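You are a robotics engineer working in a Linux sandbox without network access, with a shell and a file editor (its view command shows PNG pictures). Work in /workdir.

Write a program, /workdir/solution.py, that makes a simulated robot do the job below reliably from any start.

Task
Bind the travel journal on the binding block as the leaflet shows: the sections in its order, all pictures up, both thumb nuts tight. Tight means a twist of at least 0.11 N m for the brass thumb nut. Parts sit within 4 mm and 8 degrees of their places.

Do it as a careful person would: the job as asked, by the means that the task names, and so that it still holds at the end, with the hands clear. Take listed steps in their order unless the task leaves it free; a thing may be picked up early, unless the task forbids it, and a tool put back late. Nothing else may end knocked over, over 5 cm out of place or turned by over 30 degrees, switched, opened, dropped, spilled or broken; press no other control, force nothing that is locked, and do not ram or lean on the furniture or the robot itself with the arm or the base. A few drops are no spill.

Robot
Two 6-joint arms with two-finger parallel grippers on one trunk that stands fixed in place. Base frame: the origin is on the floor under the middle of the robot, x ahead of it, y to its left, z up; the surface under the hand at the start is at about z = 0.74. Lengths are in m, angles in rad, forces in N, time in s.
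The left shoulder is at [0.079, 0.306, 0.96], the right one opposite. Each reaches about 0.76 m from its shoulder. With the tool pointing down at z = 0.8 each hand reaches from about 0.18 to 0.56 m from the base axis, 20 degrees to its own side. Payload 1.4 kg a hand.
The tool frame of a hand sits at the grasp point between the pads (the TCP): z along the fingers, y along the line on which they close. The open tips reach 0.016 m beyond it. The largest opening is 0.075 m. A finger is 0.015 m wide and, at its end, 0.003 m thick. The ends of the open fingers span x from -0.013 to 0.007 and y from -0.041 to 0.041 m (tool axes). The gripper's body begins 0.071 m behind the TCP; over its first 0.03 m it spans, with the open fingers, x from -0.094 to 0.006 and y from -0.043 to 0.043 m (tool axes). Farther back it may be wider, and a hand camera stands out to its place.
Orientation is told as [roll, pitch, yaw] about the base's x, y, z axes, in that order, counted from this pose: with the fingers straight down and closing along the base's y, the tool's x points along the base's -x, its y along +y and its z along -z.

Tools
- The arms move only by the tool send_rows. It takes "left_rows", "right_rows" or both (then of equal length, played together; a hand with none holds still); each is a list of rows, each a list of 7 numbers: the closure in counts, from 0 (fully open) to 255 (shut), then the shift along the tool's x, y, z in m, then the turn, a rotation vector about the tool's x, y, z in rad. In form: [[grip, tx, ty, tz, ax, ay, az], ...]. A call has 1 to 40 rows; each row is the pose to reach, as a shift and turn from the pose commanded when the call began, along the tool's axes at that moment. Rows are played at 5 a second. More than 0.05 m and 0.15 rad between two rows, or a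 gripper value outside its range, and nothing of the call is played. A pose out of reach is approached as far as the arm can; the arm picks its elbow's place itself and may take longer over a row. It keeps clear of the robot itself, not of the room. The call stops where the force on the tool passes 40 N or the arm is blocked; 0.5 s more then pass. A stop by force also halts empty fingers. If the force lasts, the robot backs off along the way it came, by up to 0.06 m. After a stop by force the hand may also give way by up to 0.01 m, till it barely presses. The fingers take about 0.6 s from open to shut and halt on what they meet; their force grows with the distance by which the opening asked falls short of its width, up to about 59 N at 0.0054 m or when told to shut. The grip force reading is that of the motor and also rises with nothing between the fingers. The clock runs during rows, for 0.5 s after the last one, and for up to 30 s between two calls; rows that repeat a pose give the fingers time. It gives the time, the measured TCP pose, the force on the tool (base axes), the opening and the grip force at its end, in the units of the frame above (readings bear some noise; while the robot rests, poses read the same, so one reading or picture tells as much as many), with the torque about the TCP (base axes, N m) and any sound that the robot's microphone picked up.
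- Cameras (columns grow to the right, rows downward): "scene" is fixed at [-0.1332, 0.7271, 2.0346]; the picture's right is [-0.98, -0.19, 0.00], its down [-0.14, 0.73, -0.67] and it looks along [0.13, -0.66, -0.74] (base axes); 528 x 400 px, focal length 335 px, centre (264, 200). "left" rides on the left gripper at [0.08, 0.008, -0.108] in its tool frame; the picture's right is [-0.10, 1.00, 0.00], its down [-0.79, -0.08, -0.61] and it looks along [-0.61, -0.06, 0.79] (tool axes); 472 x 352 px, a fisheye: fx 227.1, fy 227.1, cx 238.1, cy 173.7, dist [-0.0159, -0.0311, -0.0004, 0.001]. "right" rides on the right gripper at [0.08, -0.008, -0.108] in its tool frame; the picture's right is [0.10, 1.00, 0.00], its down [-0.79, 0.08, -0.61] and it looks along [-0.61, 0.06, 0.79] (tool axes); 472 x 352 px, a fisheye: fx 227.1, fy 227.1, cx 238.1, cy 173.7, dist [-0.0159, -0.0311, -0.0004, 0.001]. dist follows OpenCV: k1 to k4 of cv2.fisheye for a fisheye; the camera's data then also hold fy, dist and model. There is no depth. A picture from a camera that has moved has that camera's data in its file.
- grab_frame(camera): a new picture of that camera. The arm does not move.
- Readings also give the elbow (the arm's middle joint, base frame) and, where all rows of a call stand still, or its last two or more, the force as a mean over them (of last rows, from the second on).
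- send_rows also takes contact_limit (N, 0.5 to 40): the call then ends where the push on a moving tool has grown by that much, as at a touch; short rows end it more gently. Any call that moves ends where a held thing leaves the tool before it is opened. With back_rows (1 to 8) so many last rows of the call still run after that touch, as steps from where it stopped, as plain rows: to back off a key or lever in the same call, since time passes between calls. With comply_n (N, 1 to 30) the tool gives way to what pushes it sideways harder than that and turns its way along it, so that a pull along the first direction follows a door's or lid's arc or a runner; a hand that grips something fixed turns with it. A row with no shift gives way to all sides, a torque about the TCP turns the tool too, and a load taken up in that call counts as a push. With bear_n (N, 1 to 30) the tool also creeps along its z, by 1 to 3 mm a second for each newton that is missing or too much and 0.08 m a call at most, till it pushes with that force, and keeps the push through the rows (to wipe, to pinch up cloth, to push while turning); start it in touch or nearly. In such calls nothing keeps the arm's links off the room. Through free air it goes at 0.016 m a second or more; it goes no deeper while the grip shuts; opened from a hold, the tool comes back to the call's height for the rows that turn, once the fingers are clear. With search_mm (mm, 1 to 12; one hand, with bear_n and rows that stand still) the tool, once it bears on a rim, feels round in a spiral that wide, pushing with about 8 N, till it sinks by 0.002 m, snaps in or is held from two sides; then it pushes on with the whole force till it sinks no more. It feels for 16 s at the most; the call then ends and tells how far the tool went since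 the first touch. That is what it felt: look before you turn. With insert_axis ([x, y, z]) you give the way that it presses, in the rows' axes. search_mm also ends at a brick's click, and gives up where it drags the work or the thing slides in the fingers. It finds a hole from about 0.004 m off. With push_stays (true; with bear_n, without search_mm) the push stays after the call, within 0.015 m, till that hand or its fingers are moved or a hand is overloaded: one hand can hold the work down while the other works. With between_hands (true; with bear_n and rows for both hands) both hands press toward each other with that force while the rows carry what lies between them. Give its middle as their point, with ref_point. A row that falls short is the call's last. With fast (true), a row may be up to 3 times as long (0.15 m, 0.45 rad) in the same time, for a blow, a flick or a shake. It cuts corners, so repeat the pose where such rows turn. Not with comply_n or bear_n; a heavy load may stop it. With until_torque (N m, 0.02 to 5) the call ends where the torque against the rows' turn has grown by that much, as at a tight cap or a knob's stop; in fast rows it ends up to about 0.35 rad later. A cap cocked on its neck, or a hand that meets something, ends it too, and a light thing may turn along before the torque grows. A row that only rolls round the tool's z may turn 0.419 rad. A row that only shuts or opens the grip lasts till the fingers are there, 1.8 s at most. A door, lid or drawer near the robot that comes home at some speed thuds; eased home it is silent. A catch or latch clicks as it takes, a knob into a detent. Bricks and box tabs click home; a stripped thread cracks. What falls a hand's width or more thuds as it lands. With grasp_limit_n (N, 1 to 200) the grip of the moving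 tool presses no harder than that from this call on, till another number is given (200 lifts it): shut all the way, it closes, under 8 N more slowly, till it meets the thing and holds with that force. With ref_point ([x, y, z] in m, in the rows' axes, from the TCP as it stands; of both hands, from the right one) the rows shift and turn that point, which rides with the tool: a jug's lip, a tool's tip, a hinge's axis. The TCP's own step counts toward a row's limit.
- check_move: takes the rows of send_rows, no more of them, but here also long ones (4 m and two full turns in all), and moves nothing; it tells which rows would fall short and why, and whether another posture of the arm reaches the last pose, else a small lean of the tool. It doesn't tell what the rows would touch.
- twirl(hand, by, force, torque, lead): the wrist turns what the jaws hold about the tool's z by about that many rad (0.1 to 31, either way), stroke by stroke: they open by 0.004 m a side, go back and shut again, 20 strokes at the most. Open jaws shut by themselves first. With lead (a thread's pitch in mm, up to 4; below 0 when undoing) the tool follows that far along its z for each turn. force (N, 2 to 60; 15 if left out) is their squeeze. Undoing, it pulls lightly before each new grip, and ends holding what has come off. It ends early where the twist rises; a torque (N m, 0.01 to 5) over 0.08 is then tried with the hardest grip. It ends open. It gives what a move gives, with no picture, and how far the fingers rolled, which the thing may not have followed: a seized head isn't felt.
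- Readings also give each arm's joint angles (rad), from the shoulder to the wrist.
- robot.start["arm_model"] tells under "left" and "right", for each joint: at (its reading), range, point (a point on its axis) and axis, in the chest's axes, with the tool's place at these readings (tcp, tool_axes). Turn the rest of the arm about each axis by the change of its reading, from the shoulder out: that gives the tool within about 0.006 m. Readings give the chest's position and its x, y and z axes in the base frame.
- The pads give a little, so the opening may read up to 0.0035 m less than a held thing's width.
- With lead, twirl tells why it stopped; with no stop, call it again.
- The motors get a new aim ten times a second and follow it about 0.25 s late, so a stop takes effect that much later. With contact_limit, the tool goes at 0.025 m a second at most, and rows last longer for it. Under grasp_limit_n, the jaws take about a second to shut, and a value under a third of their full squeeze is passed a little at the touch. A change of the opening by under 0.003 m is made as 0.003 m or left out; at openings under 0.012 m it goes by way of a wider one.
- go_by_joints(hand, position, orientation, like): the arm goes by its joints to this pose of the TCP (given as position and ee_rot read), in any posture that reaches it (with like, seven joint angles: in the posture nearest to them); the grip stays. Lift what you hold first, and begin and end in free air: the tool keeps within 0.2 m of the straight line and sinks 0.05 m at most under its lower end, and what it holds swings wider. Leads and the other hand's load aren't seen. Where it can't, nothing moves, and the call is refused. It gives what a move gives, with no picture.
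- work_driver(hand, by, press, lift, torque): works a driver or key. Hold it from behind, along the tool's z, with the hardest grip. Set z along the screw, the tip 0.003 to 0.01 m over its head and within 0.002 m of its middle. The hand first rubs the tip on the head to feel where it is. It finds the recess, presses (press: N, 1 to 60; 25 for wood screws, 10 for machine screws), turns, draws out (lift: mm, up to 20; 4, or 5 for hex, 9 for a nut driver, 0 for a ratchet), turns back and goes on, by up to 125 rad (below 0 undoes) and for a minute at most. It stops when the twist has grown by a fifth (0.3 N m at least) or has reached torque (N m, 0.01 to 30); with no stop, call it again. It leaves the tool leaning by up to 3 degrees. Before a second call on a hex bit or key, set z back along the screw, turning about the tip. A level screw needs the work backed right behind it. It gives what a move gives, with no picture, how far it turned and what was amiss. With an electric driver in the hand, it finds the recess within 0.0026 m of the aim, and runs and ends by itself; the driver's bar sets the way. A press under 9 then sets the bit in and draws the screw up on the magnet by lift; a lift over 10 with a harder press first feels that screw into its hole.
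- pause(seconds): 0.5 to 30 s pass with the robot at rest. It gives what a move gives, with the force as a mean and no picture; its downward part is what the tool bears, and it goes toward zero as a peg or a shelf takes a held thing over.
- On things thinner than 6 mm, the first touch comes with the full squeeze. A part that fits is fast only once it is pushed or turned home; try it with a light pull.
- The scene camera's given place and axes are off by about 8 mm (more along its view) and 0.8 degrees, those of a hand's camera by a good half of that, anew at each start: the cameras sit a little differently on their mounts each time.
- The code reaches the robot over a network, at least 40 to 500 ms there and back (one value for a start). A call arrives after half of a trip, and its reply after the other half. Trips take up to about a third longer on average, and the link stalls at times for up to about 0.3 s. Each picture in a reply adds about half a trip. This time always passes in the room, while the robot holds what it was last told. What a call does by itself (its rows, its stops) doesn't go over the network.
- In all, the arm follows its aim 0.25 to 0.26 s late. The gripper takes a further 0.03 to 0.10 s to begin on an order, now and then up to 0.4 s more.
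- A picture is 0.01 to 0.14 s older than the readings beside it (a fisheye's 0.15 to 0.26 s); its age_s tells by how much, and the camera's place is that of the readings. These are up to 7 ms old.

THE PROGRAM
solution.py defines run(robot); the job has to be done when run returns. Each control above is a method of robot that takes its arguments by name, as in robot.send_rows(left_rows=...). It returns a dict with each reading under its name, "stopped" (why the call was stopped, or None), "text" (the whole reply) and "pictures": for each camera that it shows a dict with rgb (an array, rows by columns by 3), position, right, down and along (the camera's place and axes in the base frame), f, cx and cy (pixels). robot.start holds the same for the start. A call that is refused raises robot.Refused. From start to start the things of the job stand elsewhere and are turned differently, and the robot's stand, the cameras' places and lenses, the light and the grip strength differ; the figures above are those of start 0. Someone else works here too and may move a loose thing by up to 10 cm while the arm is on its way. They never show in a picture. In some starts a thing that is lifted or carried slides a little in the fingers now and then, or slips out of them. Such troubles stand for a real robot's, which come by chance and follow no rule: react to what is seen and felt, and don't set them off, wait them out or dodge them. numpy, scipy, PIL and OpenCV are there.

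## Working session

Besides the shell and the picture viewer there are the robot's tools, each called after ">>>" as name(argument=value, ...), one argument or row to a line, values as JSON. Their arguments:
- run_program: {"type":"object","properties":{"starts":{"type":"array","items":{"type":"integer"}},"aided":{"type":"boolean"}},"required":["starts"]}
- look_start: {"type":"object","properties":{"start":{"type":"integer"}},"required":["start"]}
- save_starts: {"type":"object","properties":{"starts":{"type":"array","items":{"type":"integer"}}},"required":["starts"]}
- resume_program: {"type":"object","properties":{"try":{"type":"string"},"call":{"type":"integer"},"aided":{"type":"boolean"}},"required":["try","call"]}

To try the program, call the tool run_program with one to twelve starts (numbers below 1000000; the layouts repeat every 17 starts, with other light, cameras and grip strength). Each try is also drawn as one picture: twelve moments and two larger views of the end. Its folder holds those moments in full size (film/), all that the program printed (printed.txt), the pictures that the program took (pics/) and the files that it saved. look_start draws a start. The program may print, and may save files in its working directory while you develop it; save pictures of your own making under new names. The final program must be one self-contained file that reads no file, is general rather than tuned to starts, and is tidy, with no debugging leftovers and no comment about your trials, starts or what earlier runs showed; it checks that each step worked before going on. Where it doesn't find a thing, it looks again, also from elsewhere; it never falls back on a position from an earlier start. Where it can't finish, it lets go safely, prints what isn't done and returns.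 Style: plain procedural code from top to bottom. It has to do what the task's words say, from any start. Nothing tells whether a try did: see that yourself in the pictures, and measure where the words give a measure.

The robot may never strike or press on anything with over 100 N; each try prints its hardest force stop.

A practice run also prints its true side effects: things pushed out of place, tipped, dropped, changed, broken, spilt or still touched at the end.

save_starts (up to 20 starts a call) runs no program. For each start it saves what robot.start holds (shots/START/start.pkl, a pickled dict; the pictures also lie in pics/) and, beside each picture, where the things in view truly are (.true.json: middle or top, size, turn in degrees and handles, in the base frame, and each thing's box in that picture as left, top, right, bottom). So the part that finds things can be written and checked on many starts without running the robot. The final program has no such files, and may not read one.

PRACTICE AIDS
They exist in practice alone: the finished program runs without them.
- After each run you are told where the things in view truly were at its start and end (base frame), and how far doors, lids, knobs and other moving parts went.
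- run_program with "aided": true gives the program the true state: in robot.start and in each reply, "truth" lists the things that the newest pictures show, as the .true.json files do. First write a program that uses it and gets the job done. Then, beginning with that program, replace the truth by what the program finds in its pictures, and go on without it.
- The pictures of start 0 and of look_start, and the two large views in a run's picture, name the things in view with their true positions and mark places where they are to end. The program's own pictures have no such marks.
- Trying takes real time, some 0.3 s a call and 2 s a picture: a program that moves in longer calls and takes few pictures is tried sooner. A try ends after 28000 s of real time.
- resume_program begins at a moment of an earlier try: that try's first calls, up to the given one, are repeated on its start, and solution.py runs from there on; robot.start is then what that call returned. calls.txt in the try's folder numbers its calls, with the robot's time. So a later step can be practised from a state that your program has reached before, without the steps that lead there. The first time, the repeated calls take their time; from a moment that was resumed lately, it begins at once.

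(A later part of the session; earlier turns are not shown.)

View /workdir/v/a.png

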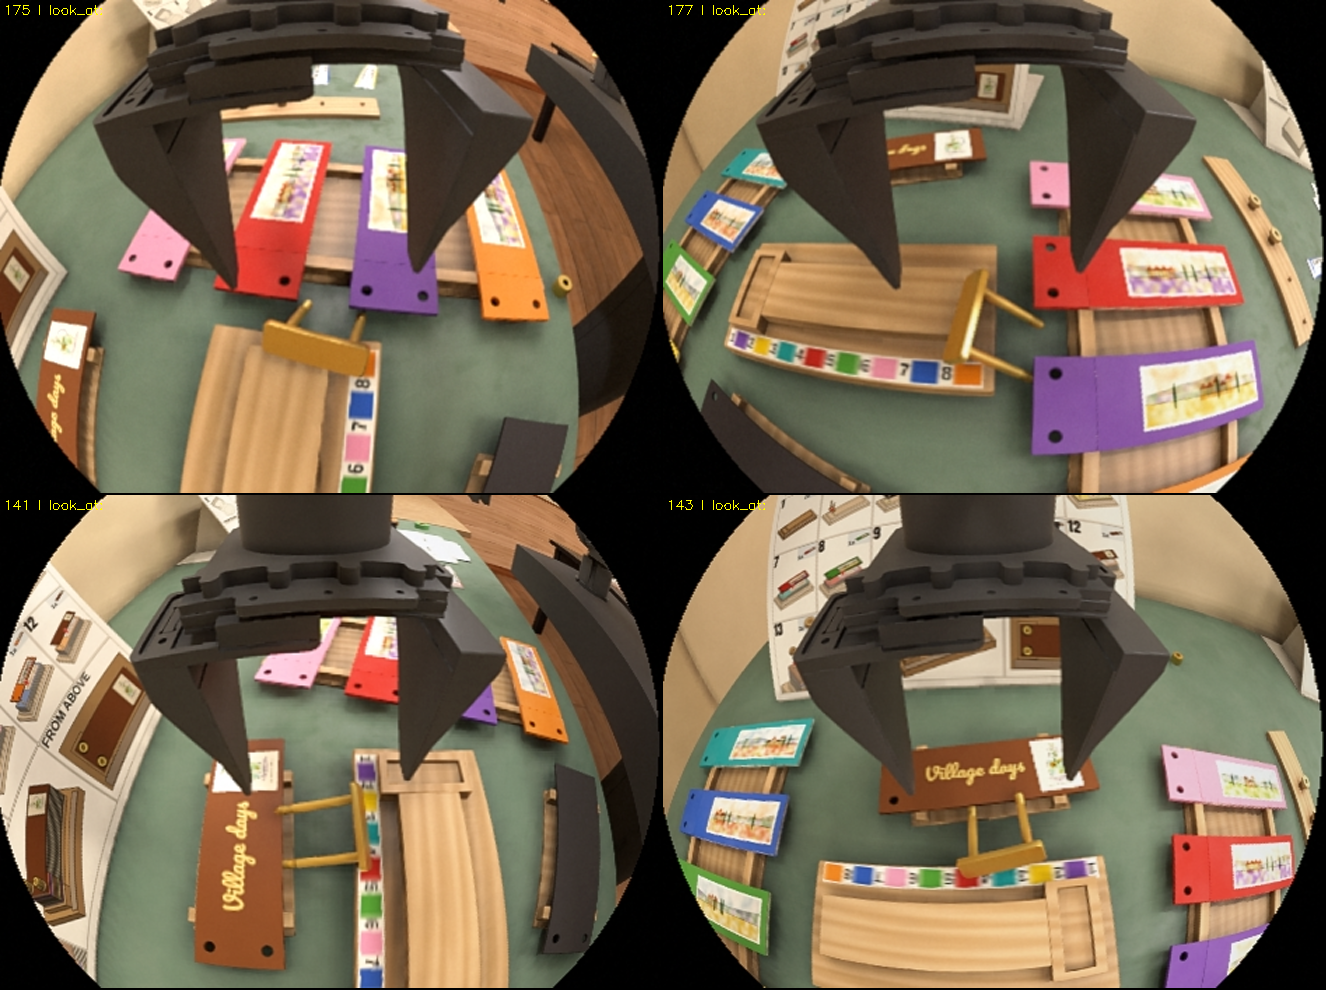

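```bash
cd /workdir && wc -l src/*.py && cat src/55_grasps.py
```

```text
   156 src/10_geometry.py
   321 src/20_camera.py
   297 src/30_arms.py
   229 src/40_models.py
   197 src/42_spotting.py
   172 src/45_travel.py
   182 src/50_survey.py
   231 src/52_finding.py
   300 src/55_grasps.py
   214 src/60_handling.py
   287 src/70_steps.py
    95 src/80_screwing.py
    38 src/90_run.py
  2719 total


# ---------------------------------------------------------------- choosing a grasp

PAD_POINT = np.array([-0.001, 0, 0.0105])
GRIP_FORCE = {"plate": 25, "bar": 45, "washer": 15, "nut": 15}


def grasp(point, yaw, tilt, roll, width, cost=0.0, lowest=None, spare=0.013):
    """A tool pose in an upright frame with the pads' ends round a point; the higher fingertip may be set to a height."""
    R = hand_turn(yaw, tilt, roll)
    T = pose(point - R @ PAD_POINT, R)
    if lowest is not None:
        tips = [apply(T, [(0.005, y, TIP_DEPTH), (-0.0058, y, TIP_DEPTH)])[:, 2].min() for y in (width / 2, -width / 2)]
        T = shifted(T, UP * (lowest - max(tips)))
    return Record(T=T, point=np.array(point, float), width=width, gap=min(width + spare, FULL_OPENING), cost=cost, tilt=tilt)


def plate_grasps(name):
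    """Grasps across the plate's width, by its long edges; the shallow ones are for a plate on a flat top."""
    grasps = []
    for yaw in (0, np.pi):
        for u in (-0.073, -0.033, -0.018, 0, 0.018, 0.033, 0.073):
            for tilt in np.radians((-33, -24, -12, 0, 12, 24, 33, 39)):
                cost = abs(u + 0.015) * 8 + 0.6 * abs(tilt) + (0.7 if yaw else 0) + (abs(u) > 0.05)
                grasps.append(grasp((u, 0, 0), yaw, tilt, 0, 2 * PLATE_HALF[1], cost + 3 + 3 * abs(tilt), 0.0005 - thickness(name)))
                for roll in np.radians((0, -3, 3, -6, 6, -9, 9, -12, 12)):
                    lowest = -thickness(name) - 0.002 - 0.002 * abs(np.sin(tilt)) + 0.01 * abs(roll)
                    grasps.append(grasp((u, 0, 0), yaw, tilt, roll, 2 * PLATE_HALF[1], cost + 9 * abs(roll), lowest))
    return grasps


def bar_grasps():
    """Grasps across both posts of the standing bar, or by one of them."""
    tilts = np.radians(np.arange(-32, 57, 8))
    both = [grasp((0, 0, 0.04), yaw, tilt, roll, 2 * (POST_Y + POST_RADIUS), abs(tilt - 0.15) + 9 * abs(roll), spare=0.018)
            for yaw in (0, np.pi) for tilt in tilts for roll in (0, -0.08, 0.08)]
    return both + [grasp((0, y, 0.04), yaw, tilt, 0, 2 * POST_RADIUS, 2 + abs(tilt), spare=0.016)
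                   for y in (POST_Y, -POST_Y) for yaw in np.arange(12) * np.pi / 6 for tilt in tilts]


def ring_grasps(radius, lowest):
    """Grasps across a standing nut or washer."""
    return [grasp((0, 0, 0), yaw, tilt, roll, 2 * radius, 1.5 * abs(tilt) + 9 * abs(roll), lowest)
            for yaw in np.arange(24) * np.pi / 12 for tilt in np.radians((-20, -10, 0, 10, 20, 30, 37, 43, 48))
            for roll in ((0, -0.15, 0.15) if tilt > 0.6 else (0,))]


def lying_grasps(name, T):
    """Grasps along the level y axis of a bar or nut that lies on its side; round one post or a nut, they may roll far."""
    slight, rolls = (0, -0.07, 0.07), np.radians((0, -10, 10, -20, 20, -30, 30))
    holds = [((0, 0, 0), 2 * NUT_RADIUS, 0, rolls[:5])]
    if name == "bar":
        holds = [((0, 0, 0.028), 2 * (POST_Y + POST_RADIUS), 0, slight), ((0, 0, BAR_THICKNESS / 2), 2 * BAR_HALF[1], 0.3, slight)]
        holds += [((0, y, 0.028), 2 * POST_RADIUS, 2, rolls) for y in (POST_Y, -POST_Y)]
    grasps = []
    for point, width, cost, rolls in holds:
        on_posts = point[2] > BAR_THICKNESS
        for side, tilt, roll in product((np.pi / 2, -np.pi / 2), np.radians(np.arange(-35, 51, 5)), rolls):
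            g = grasp(apply(T, point), np.arctan2(T[1, 1], T[0, 1]) + side, tilt, roll, width, cost + 4 * abs(roll))
            fingers = hand_points(g.gap)[:2 * len(FINGER_HULL)]
            lowest = apply(T, point)[2] - (0.0048 if name == "bar" else 0.0065)
            g.T, g.point = inverse(T) @ shifted(g.T, UP * (lowest - apply(g.T, fingers)[:, 2].min())), np.array(point, float)
            at_base = (np.abs(apply(g.T, fingers)[:, ::2] - (0, BAR_THICKNESS / 2)) < (BAR_HALF[0] + 0.004, 0.007)).all(1).any()
            if apply(inverse(g.T), point)[2] < TIP_DEPTH - 0.002 and not (on_posts and at_base):
                grasps.append(g)
    return grasps


def is_lying(T):
    return abs(T[2, 2]) < 0.7


def grasps_for(name, T):
    kind = kind_of(name)
    if kind == "plate":
        return plate_grasps(name)
    if is_lying(T):
        return lying_grasps(name, T)
    if kind == "washer":
        on_peg = abs(T[2, 3] - PEG_Z - WASHER_HEIGHT / 2) < 0.001
        return ring_grasps(WASHER_RADIUS, -0.0045 if on_peg else 0.0003 - WASHER_HEIGHT / 2)
    return bar_grasps() if kind == "bar" else ring_grasps(NUT_RADIUS, -0.0045)


def strain(arm, poses, rise, gap=FULL_OPENING):
    """What it costs the arm to be at these poses and a little above them; infinite where it cannot."""
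    joints, room = room_at(arm, np.array([shifted(poses, UP * z) for z in (0, rise)]), gap)
    room, bend = room.min(0), joints[..., 2].min(0) - JOINT_LOW[2]
    across = np.maximum(-SIDE[arm.hand] * joints[0, ..., 0] - 0.85, 0)
    return np.where(room < 0, np.inf, 0.6 * np.exp(-np.abs(bend) / 0.25) + 0.5 * np.exp(-np.abs(room) / 0.1) + 12 * across)


def doubts(job, name, T, grasps):
    """What speaks against each grasp: that it failed before, or that the hand comes low over unknown things."""
    poses = T @ np.array([g.T for g in grasps])
    costs = np.zeros(len(grasps))
    for failed in job.failed_grasps:
        near = np.linalg.norm(poses[:, :3, 3] - failed[:3, 3], axis=1) < 0.012
        costs += 1.5 * near * (np.abs(poses[:, :3, 1] @ failed[:3, 1]) > 0.85) * (poses[:, :3, 2] @ failed[:3, 2] > 0.97)
    if name not in PAINTS and T[2, 3] < table_height(T, kind_of(name)) + 0.003:
        points = apply(poses, hand_points(grasps[0].gap))
        local, corners = apply(inverse(T), points), corners_of(name)
        own = ((local > corners.min(0) - 0.003) & (local < corners.max(0) + 0.003)).all(-1)
        costs += np.minimum(0.1 * ((points[..., 2] < TABLE_Z + 0.021) & ~own & ~is_bare(job, points)).sum(1), 1.5)
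    return costs


def arrival_costs(arm, grasps, goals, rise):
    """What it costs the arm to be at each goal with each grasp."""
    poses = np.array([goal.T for goal in goals]) @ np.array([[g.T] for g in grasps])
    slants = np.array([[max(abs(g.tilt) - 0.3, 0)] for g in grasps]) * [goal.slant_cost for goal in goals]
    return strain(arm, poses, rise) + slants + [goal.cost for goal in goals]


def plan_move(job, name, T, grasps, goals, rise, arms=None):
    """The cheapest arm, grasp and goal that take a thing from pose T (None if it is held) to one of the goals, or None."""
    if not goals or not grasps:
        return None
    arms = arms or list(job.arms.values())
    holds = np.array([g.T for g in grasps])
    own_costs = np.array([g.cost for g in grasps]) + (0 if T is None else doubts(job, name, T, grasps))
    costs = np.full((len(arms), len(grasps), len(goals)), np.inf)
    for k, arm in enumerate(arms):
        first = own_costs + (0 if T is None else strain(arm, T @ holds, 0.015))
        able = np.flatnonzero(np.isfinite(first))
        if len(able):
            costs[k, able] = first[able, None] + arrival_costs(arm, [grasps[i] for i in able], goals, rise)
    boxes, fitting, tests = obstacles(job, [name]), {}, 0
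    first_boxes = obstacles(job) if name == "bar" else boxes
    for index in np.argsort(costs, axis=None)[:np.isfinite(costs).sum()]:
        k, i, j = np.unravel_index(index, costs.shape)
        if i not in fitting:
            fitting[i] = T is None or hand_fits(first_boxes, T @ holds[i], grasps[i].gap)
        tests += fitting[i]
        if fitting[i] and hand_fits(boxes, goals[j].T @ holds[i], grasps[i].gap):
            return Record(arm=arms[k], grasp=grasps[i], goal=goals[j], cost=costs[k, i, j])
        if tests > 3000:
            break
    return None


def cost_of(plan):
    return plan.cost if plan else np.inf


def goal_at(T, cost=0.0, slant_cost=0.0, floor=None):
    """A pose to bring a thing to; floor is the height of what it is put down on, if it is a stop on the way."""
    return Record(T=T, cost=cost, slant_cost=slant_cost, floor=floor)


def outline_points(name):
    return np.vstack([border(low[0], high[0], low[1], high[1], 0.008) + (0, 0, z)
                      for low, high in boxes_of(name) for z in np.linspace(low[2], high[2], 2 + int((high[2] - low[2]) / 0.01))])


def spare_places(job, name, T):
    """Goals where a thing can be put down to be taken anew; those between the arms come first."""
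    boxes = obstacles(job, [name], rests=False)
    empty = [rest for rest in job.rests.values() if clearance(boxes, apply(rest, patch(-0.085, 0.085, -0.028, 0.028, 0.014) + 0.002 * UP)).min() > 0.005]
    if name in PAINTS:
        return [goal_at(rest @ flat_pose(0, 0, thickness(name) + 0.001, yaw), floor=REST_Z) for rest in empty for yaw in (0, np.pi)]
    size = 0.05 if name == "bar" else 0.03
    room = cv2.distanceTransform(np.pad(job.bare > 0, 1).astype(np.uint8), cv2.DIST_L2, 5)[1:-1, 1:-1] * TABLE_CELL
    points = TABLE_POINTS[::4, ::4][(room > size)[::4, ::4]]
    points = list(points[clearance(obstacles(job, [name]), points) > size]) + [rest[:3, 3] + (TRAY_Z - REST_Z) * UP for rest in empty]
    chosen = []
    for point in sorted(points, key=lambda p: np.hypot(p[0] - 0.35, p[1]))[:600]:
        if point[0] > 0.24 and all(np.linalg.norm(point - other) > 0.05 for other in chosen):
            chosen.append(point)
    stances = [(np.eye(4), 0)]
    if is_lying(T):
        stances = [(pose(R=turn((0, lean + flip, 0))), 3 * abs(lean)) for lean in (0, -0.15, 0.15, -0.3, 0.3)
                   for flip in ((0,) if name == "bar" else (0, np.pi))] + [(pose(R=(LYING_BAR if name == "bar" else LYING_NUT)[:3, :3]), 4)]
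    goals = []
    for point in chosen[:14]:
        for stance, cost in stances:
            height = 0.005 - apply(stance, corners_of(name))[:, 2].min()
            goals += [goal_at(flat_pose(*(point + UP * height), yaw) @ stance, cost + np.hypot(point[0] - 0.35, point[1]), floor=point[2])
                      for yaw in np.arange(18) * np.pi / 9]
    return goals


def upright(T):
    """The pose that a thing takes when it is stood down from this one."""
    return levelled(T @ pose(R=turn((0, np.pi * (T[2, 2] < 0), 0))), T[2, 3])


def stops_for(job, name, stops, goals, rise):
    """The places to stop at, each with what it will cost to go on from there to one of the goals."""
    if not stops:
        return stops
    grasps = grasps_for(name, np.eye(4))
    holds, onward = np.array([g.T for g in grasps]), np.full(len(stops), 7.0)
    places, index = np.unique(np.round([upright(stop.T)[:2].ravel() for stop in stops], 2), axis=0, return_index=True, return_inverse=True)[1:]
    starts = np.array([upright(stops[k].T) for k in places])
    for arm in job.arms.values():
        ends = [g.cost for g in grasps] + arrival_costs(arm, grasps, goals, rise).min(1)
        best = np.argsort(ends)[:60]
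        onward = np.minimum(onward, (ends[best] + strain(arm, starts[:, None] @ holds[best], 0.015)).min(1)[index.ravel()])
    for stop, cost in zip(stops, onward):
        stop.cost += 1.3 + (4 if is_lying(stop.T) else cost)
    return stops


# ---------------------------------------------------------------- sliding far things nearer

FINGER_ROOM = 0.018


def borne(job, T):
    """Whether a plate's middle is well over the rails of the rests."""
    offsets = [v for u, v, _ in (apply(inverse(rest), T[:3, 3]) for rest in job.rests.values()) if abs(u) < 0.025 and abs(v) < 0.1]
    return bool(offsets) and min(offsets) < 0.02 and max(offsets) > -0.02


def pushed(T, contact, direction, length):
    """Where a plate gets to when a point of it is pushed along, as friction spread over it makes it turn."""
    for _ in range(int(round(length / 0.0025))):
        lever = T[:3, :3] @ contact
        spin = UP * np.cross(lever, 0.0025 * direction)[2] / (0.052 ** 2 + lever @ lever)
        T = nudged(T, np.r_[0.0025 * direction - np.cross(spin, lever), spin])
    return T


def free_way(job, name, contact, direction, length):
    """How far a thing can be pushed, and the loose plate that has to go ahead of it, if there is one."""
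    T = job.things[name].T
    racked = name in PAINTS and borne(job, T)
    movable = [other for other, thing in job.things.items() if racked and other in PAINTS and other != name and thing.on_block is None
               and abs((thing.T[:3, 3] - T[:3, 3]) @ T[:3, 0]) < 0.03 and 0 < (thing.T[:3, 3] - T[:3, 3]) @ direction < 0.25]
    boxes, corners = obstacles(job, [name] + movable, rests=not racked), corners_of(name)
    way = 0.0
    for step in np.arange(0.005, length + 0.005, 0.005):
        moved = pushed(T, contact, direction, step)
        ahead = apply(moved, outline_points(name)) + (0.014 if racked else 0.003) * direction
        new = clearance(Record(into=inverse(T)[None], low=corners.min(0) - 0.005, high=corners.max(0) + 0.005), ahead) > 0
        if clearance(boxes, ahead).min() < 0.001:
            break
        if not (borne(job, moved) if racked else is_bare(job, ahead[new]).sum() >= 0.95 * new.sum()):
            break
        way = step
    return way, min(movable, key=lambda other: distance(job.things[other].T, T), default=None)


def plan_slide(job, name, price, to_beat):
    """The slide that brings a thing nearest to a handy distance from the robot, or None.

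    A plate on a short rest cannot go far; one of its ends is swung round instead, if the price of taking it falls by that.
    """
    T = job.things[name].T
    middle = apply(T, corners_of(name).mean(0))
    arm = min(job.arms.values(), key=lambda arm: bearing(arm, middle)[1])

    def shortfall(point):
        return max(bearing(arm, point)[1] - (0.51 if name in PAINTS else 0.56), 0.243 - point[0])

    def ways(contacts, directions, length):
        options = [Record(contact=contact, direction=direction, length=free_way(job, name, contact, direction, length)[0])
                   for contact, direction in product(contacts, directions)]
        return [way for way in options if way.length > 0.008 and shortfall(middle) > 0.01]

    angle = 0.0 if middle[0] < 0.243 else bearing(arm, middle)[0] + np.pi
    directions = [turn((0, 0, angle + off))[:, 0] for off in (0, 0.35, -0.35, 0.7, -0.7)]
    length = min(shortfall(middle) / 0.9, 0.15)
    if name in PAINTS and borne(job, T):
        directions = [unit(T[:3, 1] * (1, 1, 0)) * np.sign(T[:3, 1] @ directions[0])]
        if not borne(job, shifted(T, min(length, 0.045) * directions[0])):
            swings = [(price(pushed(T, **vars(way))), way) for way in ways(np.outer((-0.07, 0.07), (1, 0, 0)), directions, min(length, 0.04))
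                      if plan_hook(job, name, **vars(way))]
            cost, way = min(swings, key=lambda swing: swing[0], default=(np.inf, None))
            return way if cost < to_beat - 1 or to_beat == np.inf else None
    left = [(shortfall(middle + way.length * way.direction), way) for way in ways([np.zeros(3)], directions, length)]
    short, way = min(left, key=lambda option: option[0], default=(np.inf, None))
    return way if to_beat == np.inf or (short < 0.02 and name in PAINTS) else None


def plan_hook(job, name, contact, direction, length):
    """The arm, and the poses between which its shut fingertips push a thing from behind."""
    T = job.things[name].T
    points = apply(T, outline_points(name))
    middle = apply(T, contact + (0, 0, 0.014 * (name == "bar")))
    in_line = np.abs((points - middle) @ np.cross(direction, UP)) < 0.012
    behind = -((points[in_line] - middle) @ direction).min()
    bottom, top = points[in_line, 2].min(), points[in_line, 2].max()
    boxes, options = obstacles(job, [name]), []
    for lean, yaw, (depth, margin, cost) in product(np.radians(np.arange(0, 59, 3)), (np.pi / 2, -np.pi / 2),
                                                    ((1, 0.005, 0), (0.65, 0.001, 1))):
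        R = turn(-lean * np.cross(direction, UP)) @ hand_turn(np.arctan2(-direction[1], -direction[0]) + yaw, 0)
        hull = hand_points(0) @ R.T
        height = top - depth * (top - max(bottom - 0.001, TABLE_Z + 0.002)) - hull[:, 2].min()
        front = (hull[hull[:, 2] + height < top + 0.001] @ direction).max()
        touch = np.r_[middle[:2], height] - (behind + front) * direction
        first, last = pose(touch - margin * direction, R), pose(touch + length * direction, R)
        options += [Record(arm=arm, first=first, last=last, cost=cost + 2 * lean + strain(arm, np.array([first, last]), 0.01, 0).sum())
                    for arm in job.arms.values()]
    for option in sorted(options, key=lambda option: option.cost):
        if np.isfinite(option.cost) and all(hand_fits(boxes, P, 0) for P in (option.first, option.last)):
            return option
    return None
```

```bash
cd /workdir && cat src/45_travel.py && cat build.py
```

```text
# ---------------------------------------------------------------- getting about

TRAVEL_Z = 0.855


def along_lines(corners, step):
    return np.vstack([np.linspace(a, b, 2 + int(np.linalg.norm(np.subtract(b, a)) / step))
                      for a, b in zip(corners[:-1], corners[1:])])


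FINGER_HEEL = 1e-3 * np.array([(-53, 26, -54), (6, 26, -54)])
FINGER_HULL = along_lines(np.vstack([FINGER_OUTLINE, FINGER_ROOT, FINGER_OUTLINE[:1], FINGER_OUTLINE[-1:], FINGER_HEEL]), 0.007)
BODY_HULL = np.vstack([patch(-0.1, 0.006, -0.044, 0.044, 0.015) + (0, 0, -0.069),
                       patch(0.088, 0.088, -0.022, 0.022, 0.015) + (0, 0, -0.1),
                       patch(0.105, 0.105, -0.022, 0.022, 0.015) + (0, 0, -0.118)])


def hand_points(opening):
    """Points on the hull of the fingers, the gripper and its camera, in the tool's frame."""
    finger = FINGER_HULL + (0, opening / 2, 0)
    return np.vstack([finger, finger * (1, -1, 1), BODY_HULL])


def load_points(arm):
    points = hand_points(arm.opening)
    return points if arm.held is None else np.vstack([points, apply(arm.held.T, arm.held.points)])


def within_reach(arm, T):
    """The pose drawn toward the shoulder as far as the elbow needs, or away from the robot's body."""
    for _ in range(60):
        q = joints_at(arm, T)
        if q[2] < JOINT_LOW[2]:
            T = shifted(T, -0.002 * np.array([np.cos(q[0]), np.sin(q[0]), 0]))
        elif T[0, 3] < 0.35 and body_room(arm, q, max(arm.gap, arm.opening)) < -0.002:
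            T = shifted(T, (0.002, 0, 0))
        else:
            break
    return T


def raised(arm, T):
    """The pose lifted till the hand and its load are above all things."""
    return within_reach(arm, shifted(T, UP * max(TRAVEL_Z - apply(T, load_points(arm))[:, 2].min(), 0)))


def travel(job, arm, goal, rest=2):
    """Goes up, across by the joints and down again; the other arm makes way first."""
    other = job.arms[HANDS[1 - HANDS.index(arm.hand)]]
    if SIDE[arm.hand] * goal[1, 3] < 0.4 and SIDE[other.hand] * tool_of(other)[1, 3] < 0.3:
        park(job, other)
    if arm.held is None and arm.calls > 12 and arm.q[2] > JOINT_LOW[2] + 0.2:
        pin_command(job, arm)
    pace = 0.2 if arm.held is None else 0.14
    start = tool_of(arm)
    first, last = raised(arm, start), raised(arm, goal)
    q0, q1 = joints_at(arm, first), joints_at(arm, last)
    if joint_room(joints_at(arm, goal)) < -0.06:
        raise RuntimeError("a pose is out of the %s arm's reach" % arm.hand)
    length = max(1.15 * np.linalg.norm(difference(last, first)[:3]), 0.33 * np.abs(q1 - q0).max(),
                 0.33 * np.linalg.norm(difference(last, first)[3:]), 1e-6)
    path = straight_path(arm, start, first, 0.6 * pace) if first[2, 3] - start[2, 3] > 0.002 else []
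    path += [joints_at(arm, raised(arm, tool_at(arm, q0 + share * (q1 - q0)))) for share in eased(length, pace / 5)]
    path += straight_path(arm, last, goal, 0.5 * pace) if last[2, 3] - goal[2, 3] > 0.002 else []
    follow(job, arm, path, rest)


def hand_pose(x, y, z, yaw=0.0, pitch=0.0, roll=0.0):
    """A tool pose turned by yaw and then leant about the base's x and y."""
    return pose((x, y, z), turn((roll, pitch, 0)) @ turn((0, 0, yaw)) @ TOOL_DOWN)


def park(job, arm):
    side = SIDE[arm.hand]
    travel(job, arm, hand_pose(0.24, 0.45 * side, 0.93, 0.6 * side), rest=0)


def hand_turn(yaw, tilt, roll=0.0):
    """A tool turned by yaw; tilt then lowers the camera's side and roll one finger."""
    return turn((0, 0, yaw)) @ turn((roll, 0, 0)) @ turn((0, -tilt, 0)) @ TOOL_DOWN


def bearing(arm, point):
    """The direction and level distance of a point from the arm's shoulder."""
    offset = point[:2] - (SHOULDER_X, SIDE[arm.hand] * SHOULDER_Y)
    return np.arctan2(offset[1], offset[0]), np.linalg.norm(offset)


# ---------------------------------------------------------------- keeping clear of things

TABLE_CELL = 0.003
TABLE_POINTS = np.stack(np.meshgrid(*[np.arange(a, b, TABLE_CELL) for a, b in WORK_AREA.T], [TABLE_Z], indexing="ij"), -1)[:, :, 0]
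TABLE_PAINT = np.array([106, 114, 89.5])
LIKE_TABLE = like_paint(TABLE_PAINT, 0.5, 1.5, 0.05)


def rest_boxes(name):
    """The floor and the two rails under a plate's first place; the sections' rests join up to racks."""
    half, foot = 0.044 if name in SECTION_PAINTS else 0.035, TABLE_Z - REST_Z
    return [((-0.062, -half, foot), (0.062, half, TRAY_Z - REST_Z)),
            ((-0.059, -half, foot), (-0.047, half, 0)), ((0.047, -half, foot), (0.059, half, 0))]


def obstacles(job, ignore=(), rests=True):
    """The boxes of all that is known to stand on the table."""
    boxes = [(thing.T, box) for name, thing in job.things.items() if name not in ignore for box in boxes_of(name)]
    boxes += [(rest, box) for name, rest in job.rests.items() if rests for box in rest_boxes(name)]
    return Record(into=np.array([inverse(T) for T, _ in boxes]), low=np.array([[box[0]] for _, box in boxes]),
                  high=np.array([[box[1]] for _, box in boxes]))


def clearance(boxes, points):
    """How far each point is from the nearest box."""
    local = apply(boxes.into, points)
    outside = np.maximum(boxes.low - local, local - boxes.high)
    return (np.linalg.norm(np.maximum(outside, 0), axis=2) + np.minimum(outside.max(2), 0)).min(0)


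def hand_fits(boxes, T, gap, spare=0.0):
    """Whether the hand is clear of the table and the boxes; the fingertips may come nearest."""
    local = hand_points(gap)
    points = apply(T, local)
    needed = spare + np.interp(local[:, 2], (-0.06, -0.02, 0.012), (0.008, 0.004, 0.0002))
    low = points[:, 2] < TRAVEL_Z + spare
    return bool((points[:, 2] - TABLE_Z > needed).all() and (clearance(boxes, points[low]) > needed[low]).all())


def note_bare_table(job, view):
    """Adds a view's votes on where the table is bare; a vote against counts less, as a thing hides more than its foot."""
    pixels = project(view, TABLE_POINTS)
    colours = sample(cv2.blur(view.image, (2, 2)), pixels)
    shown = (np.linalg.norm(TABLE_POINTS - view.T[:3, 3], axis=-1) < 0.42) & (sample(view.clear, pixels) > 0.99)
    hues = colours[..., ::2] / (colours[..., 1:2] + 0.01)
    likely = shown & (LIKE_TABLE(colours) > 0.2)
    if likely.sum() > 500:
        likely &= np.linalg.norm(hues - np.median(hues[likely], 0), axis=-1) < 0.07
        job.bare += np.where(likely, 1, -0.6) * shown


def is_bare(job, points):
    """Whether bare table was seen under each point."""
    cells = np.round((points[..., :2] - WORK_AREA[0]) / TABLE_CELL).astype(int)
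    cells = np.clip(cells, 0, np.array(job.bare.shape) - 1)
    return job.bare[cells[..., 0], cells[..., 1]] > 0


def look_at(job, point, away, swing=0.0):
    """A picture with the point in front of a camera, at least this far beyond the fingers."""
    options = []
    angle, far = min((bearing(arm, point) for arm in job.arms.values()), key=lambda way: way[1])
    point = point - max(far - 0.7, 0) * np.array([np.cos(angle), np.sin(angle), 0])
    for arm in job.arms.values():
        views = [(pose(point - R @ (0.006, 0, gap), R), 1.2 * abs(tilt) + 0.8 * abs(yaw - swing) + 12 * (gap - away))
                 for yaw in np.linspace(-1.5, 1.5, 9) for tilt in (-0.2, 0, 0.2, 0.4, 0.6)
                 for R in [hand_turn(bearing(arm, point)[0] + yaw, tilt)] for gap in away + np.arange(0, 0.3, 0.025)]
        poses = np.array([T for T, _ in views])
        joints, rooms = room_at(arm, poses)
        rays = apply(poses, arm.mount[None, :3, 3])[:, 0] - point
        hidden = point[0] + rays[:, 0] * (BEAM_TOP - point[2]) / rays[:, 2] < BEAM_FRONT + 0.02
        costs = bearing(arm, point)[1] + 50 * np.maximum(0.08 - rooms, 0) + 5 * hidden + 3 * np.maximum(-SIDE[arm.hand] * joints[:, 0] - 0.7, 0)
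        options += [(cost + more, arm, T) for (T, cost), more, room in zip(views, costs, rooms) if room > -0.04]
    boxes = obstacles(job)
    for _, arm, T in sorted(options, key=lambda option: option[0]):
        if apply(T, hand_points(FULL_OPENING))[:, 2].min() > TABLE_Z + 0.035 and hand_fits(boxes, T, FULL_OPENING, 0.015):
            arm.gap = FULL_OPENING
            travel(job, arm, T)
            view = look(job, arm)
            note_bare_table(job, view)
            return view
    raise RuntimeError("there is no room to look")
# build.py [final] | [resume RUN STEP] [stop STEP]
import glob,sys
s=''.join(open(f).read() for f in sorted(glob.glob('/workdir/src/*.py'))); a=sys.argv[1:]
if 'final' not in a:
    h=open('/workdir/harness.py').read()
    if 'resume' in a:
        i=a.index('resume'); h=h.replace('RESUME = None',f'RESUME = ({a[i+1]!r}, {int(a[i+2])})')
        import pickle; print('call',pickle.load(open(f'/workdir/runs/{a[i+1]}/ck_{a[i+2]}.pkl','rb'))[0])
    if 'stop' in a: h=h.replace('STOP_AFTER = None',f'STOP_AFTER = {int(a[a.index("stop")+1])}')
    if 'drop' in a: h=h.replace('DROP = {}','DROP = '+a[a.index('drop')+1])
    s+='\n'+h
open('/workdir/solution.py','w').write(s); compile(s,'solution.py','exec'); print(len(s.splitlines()),'lines')
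```

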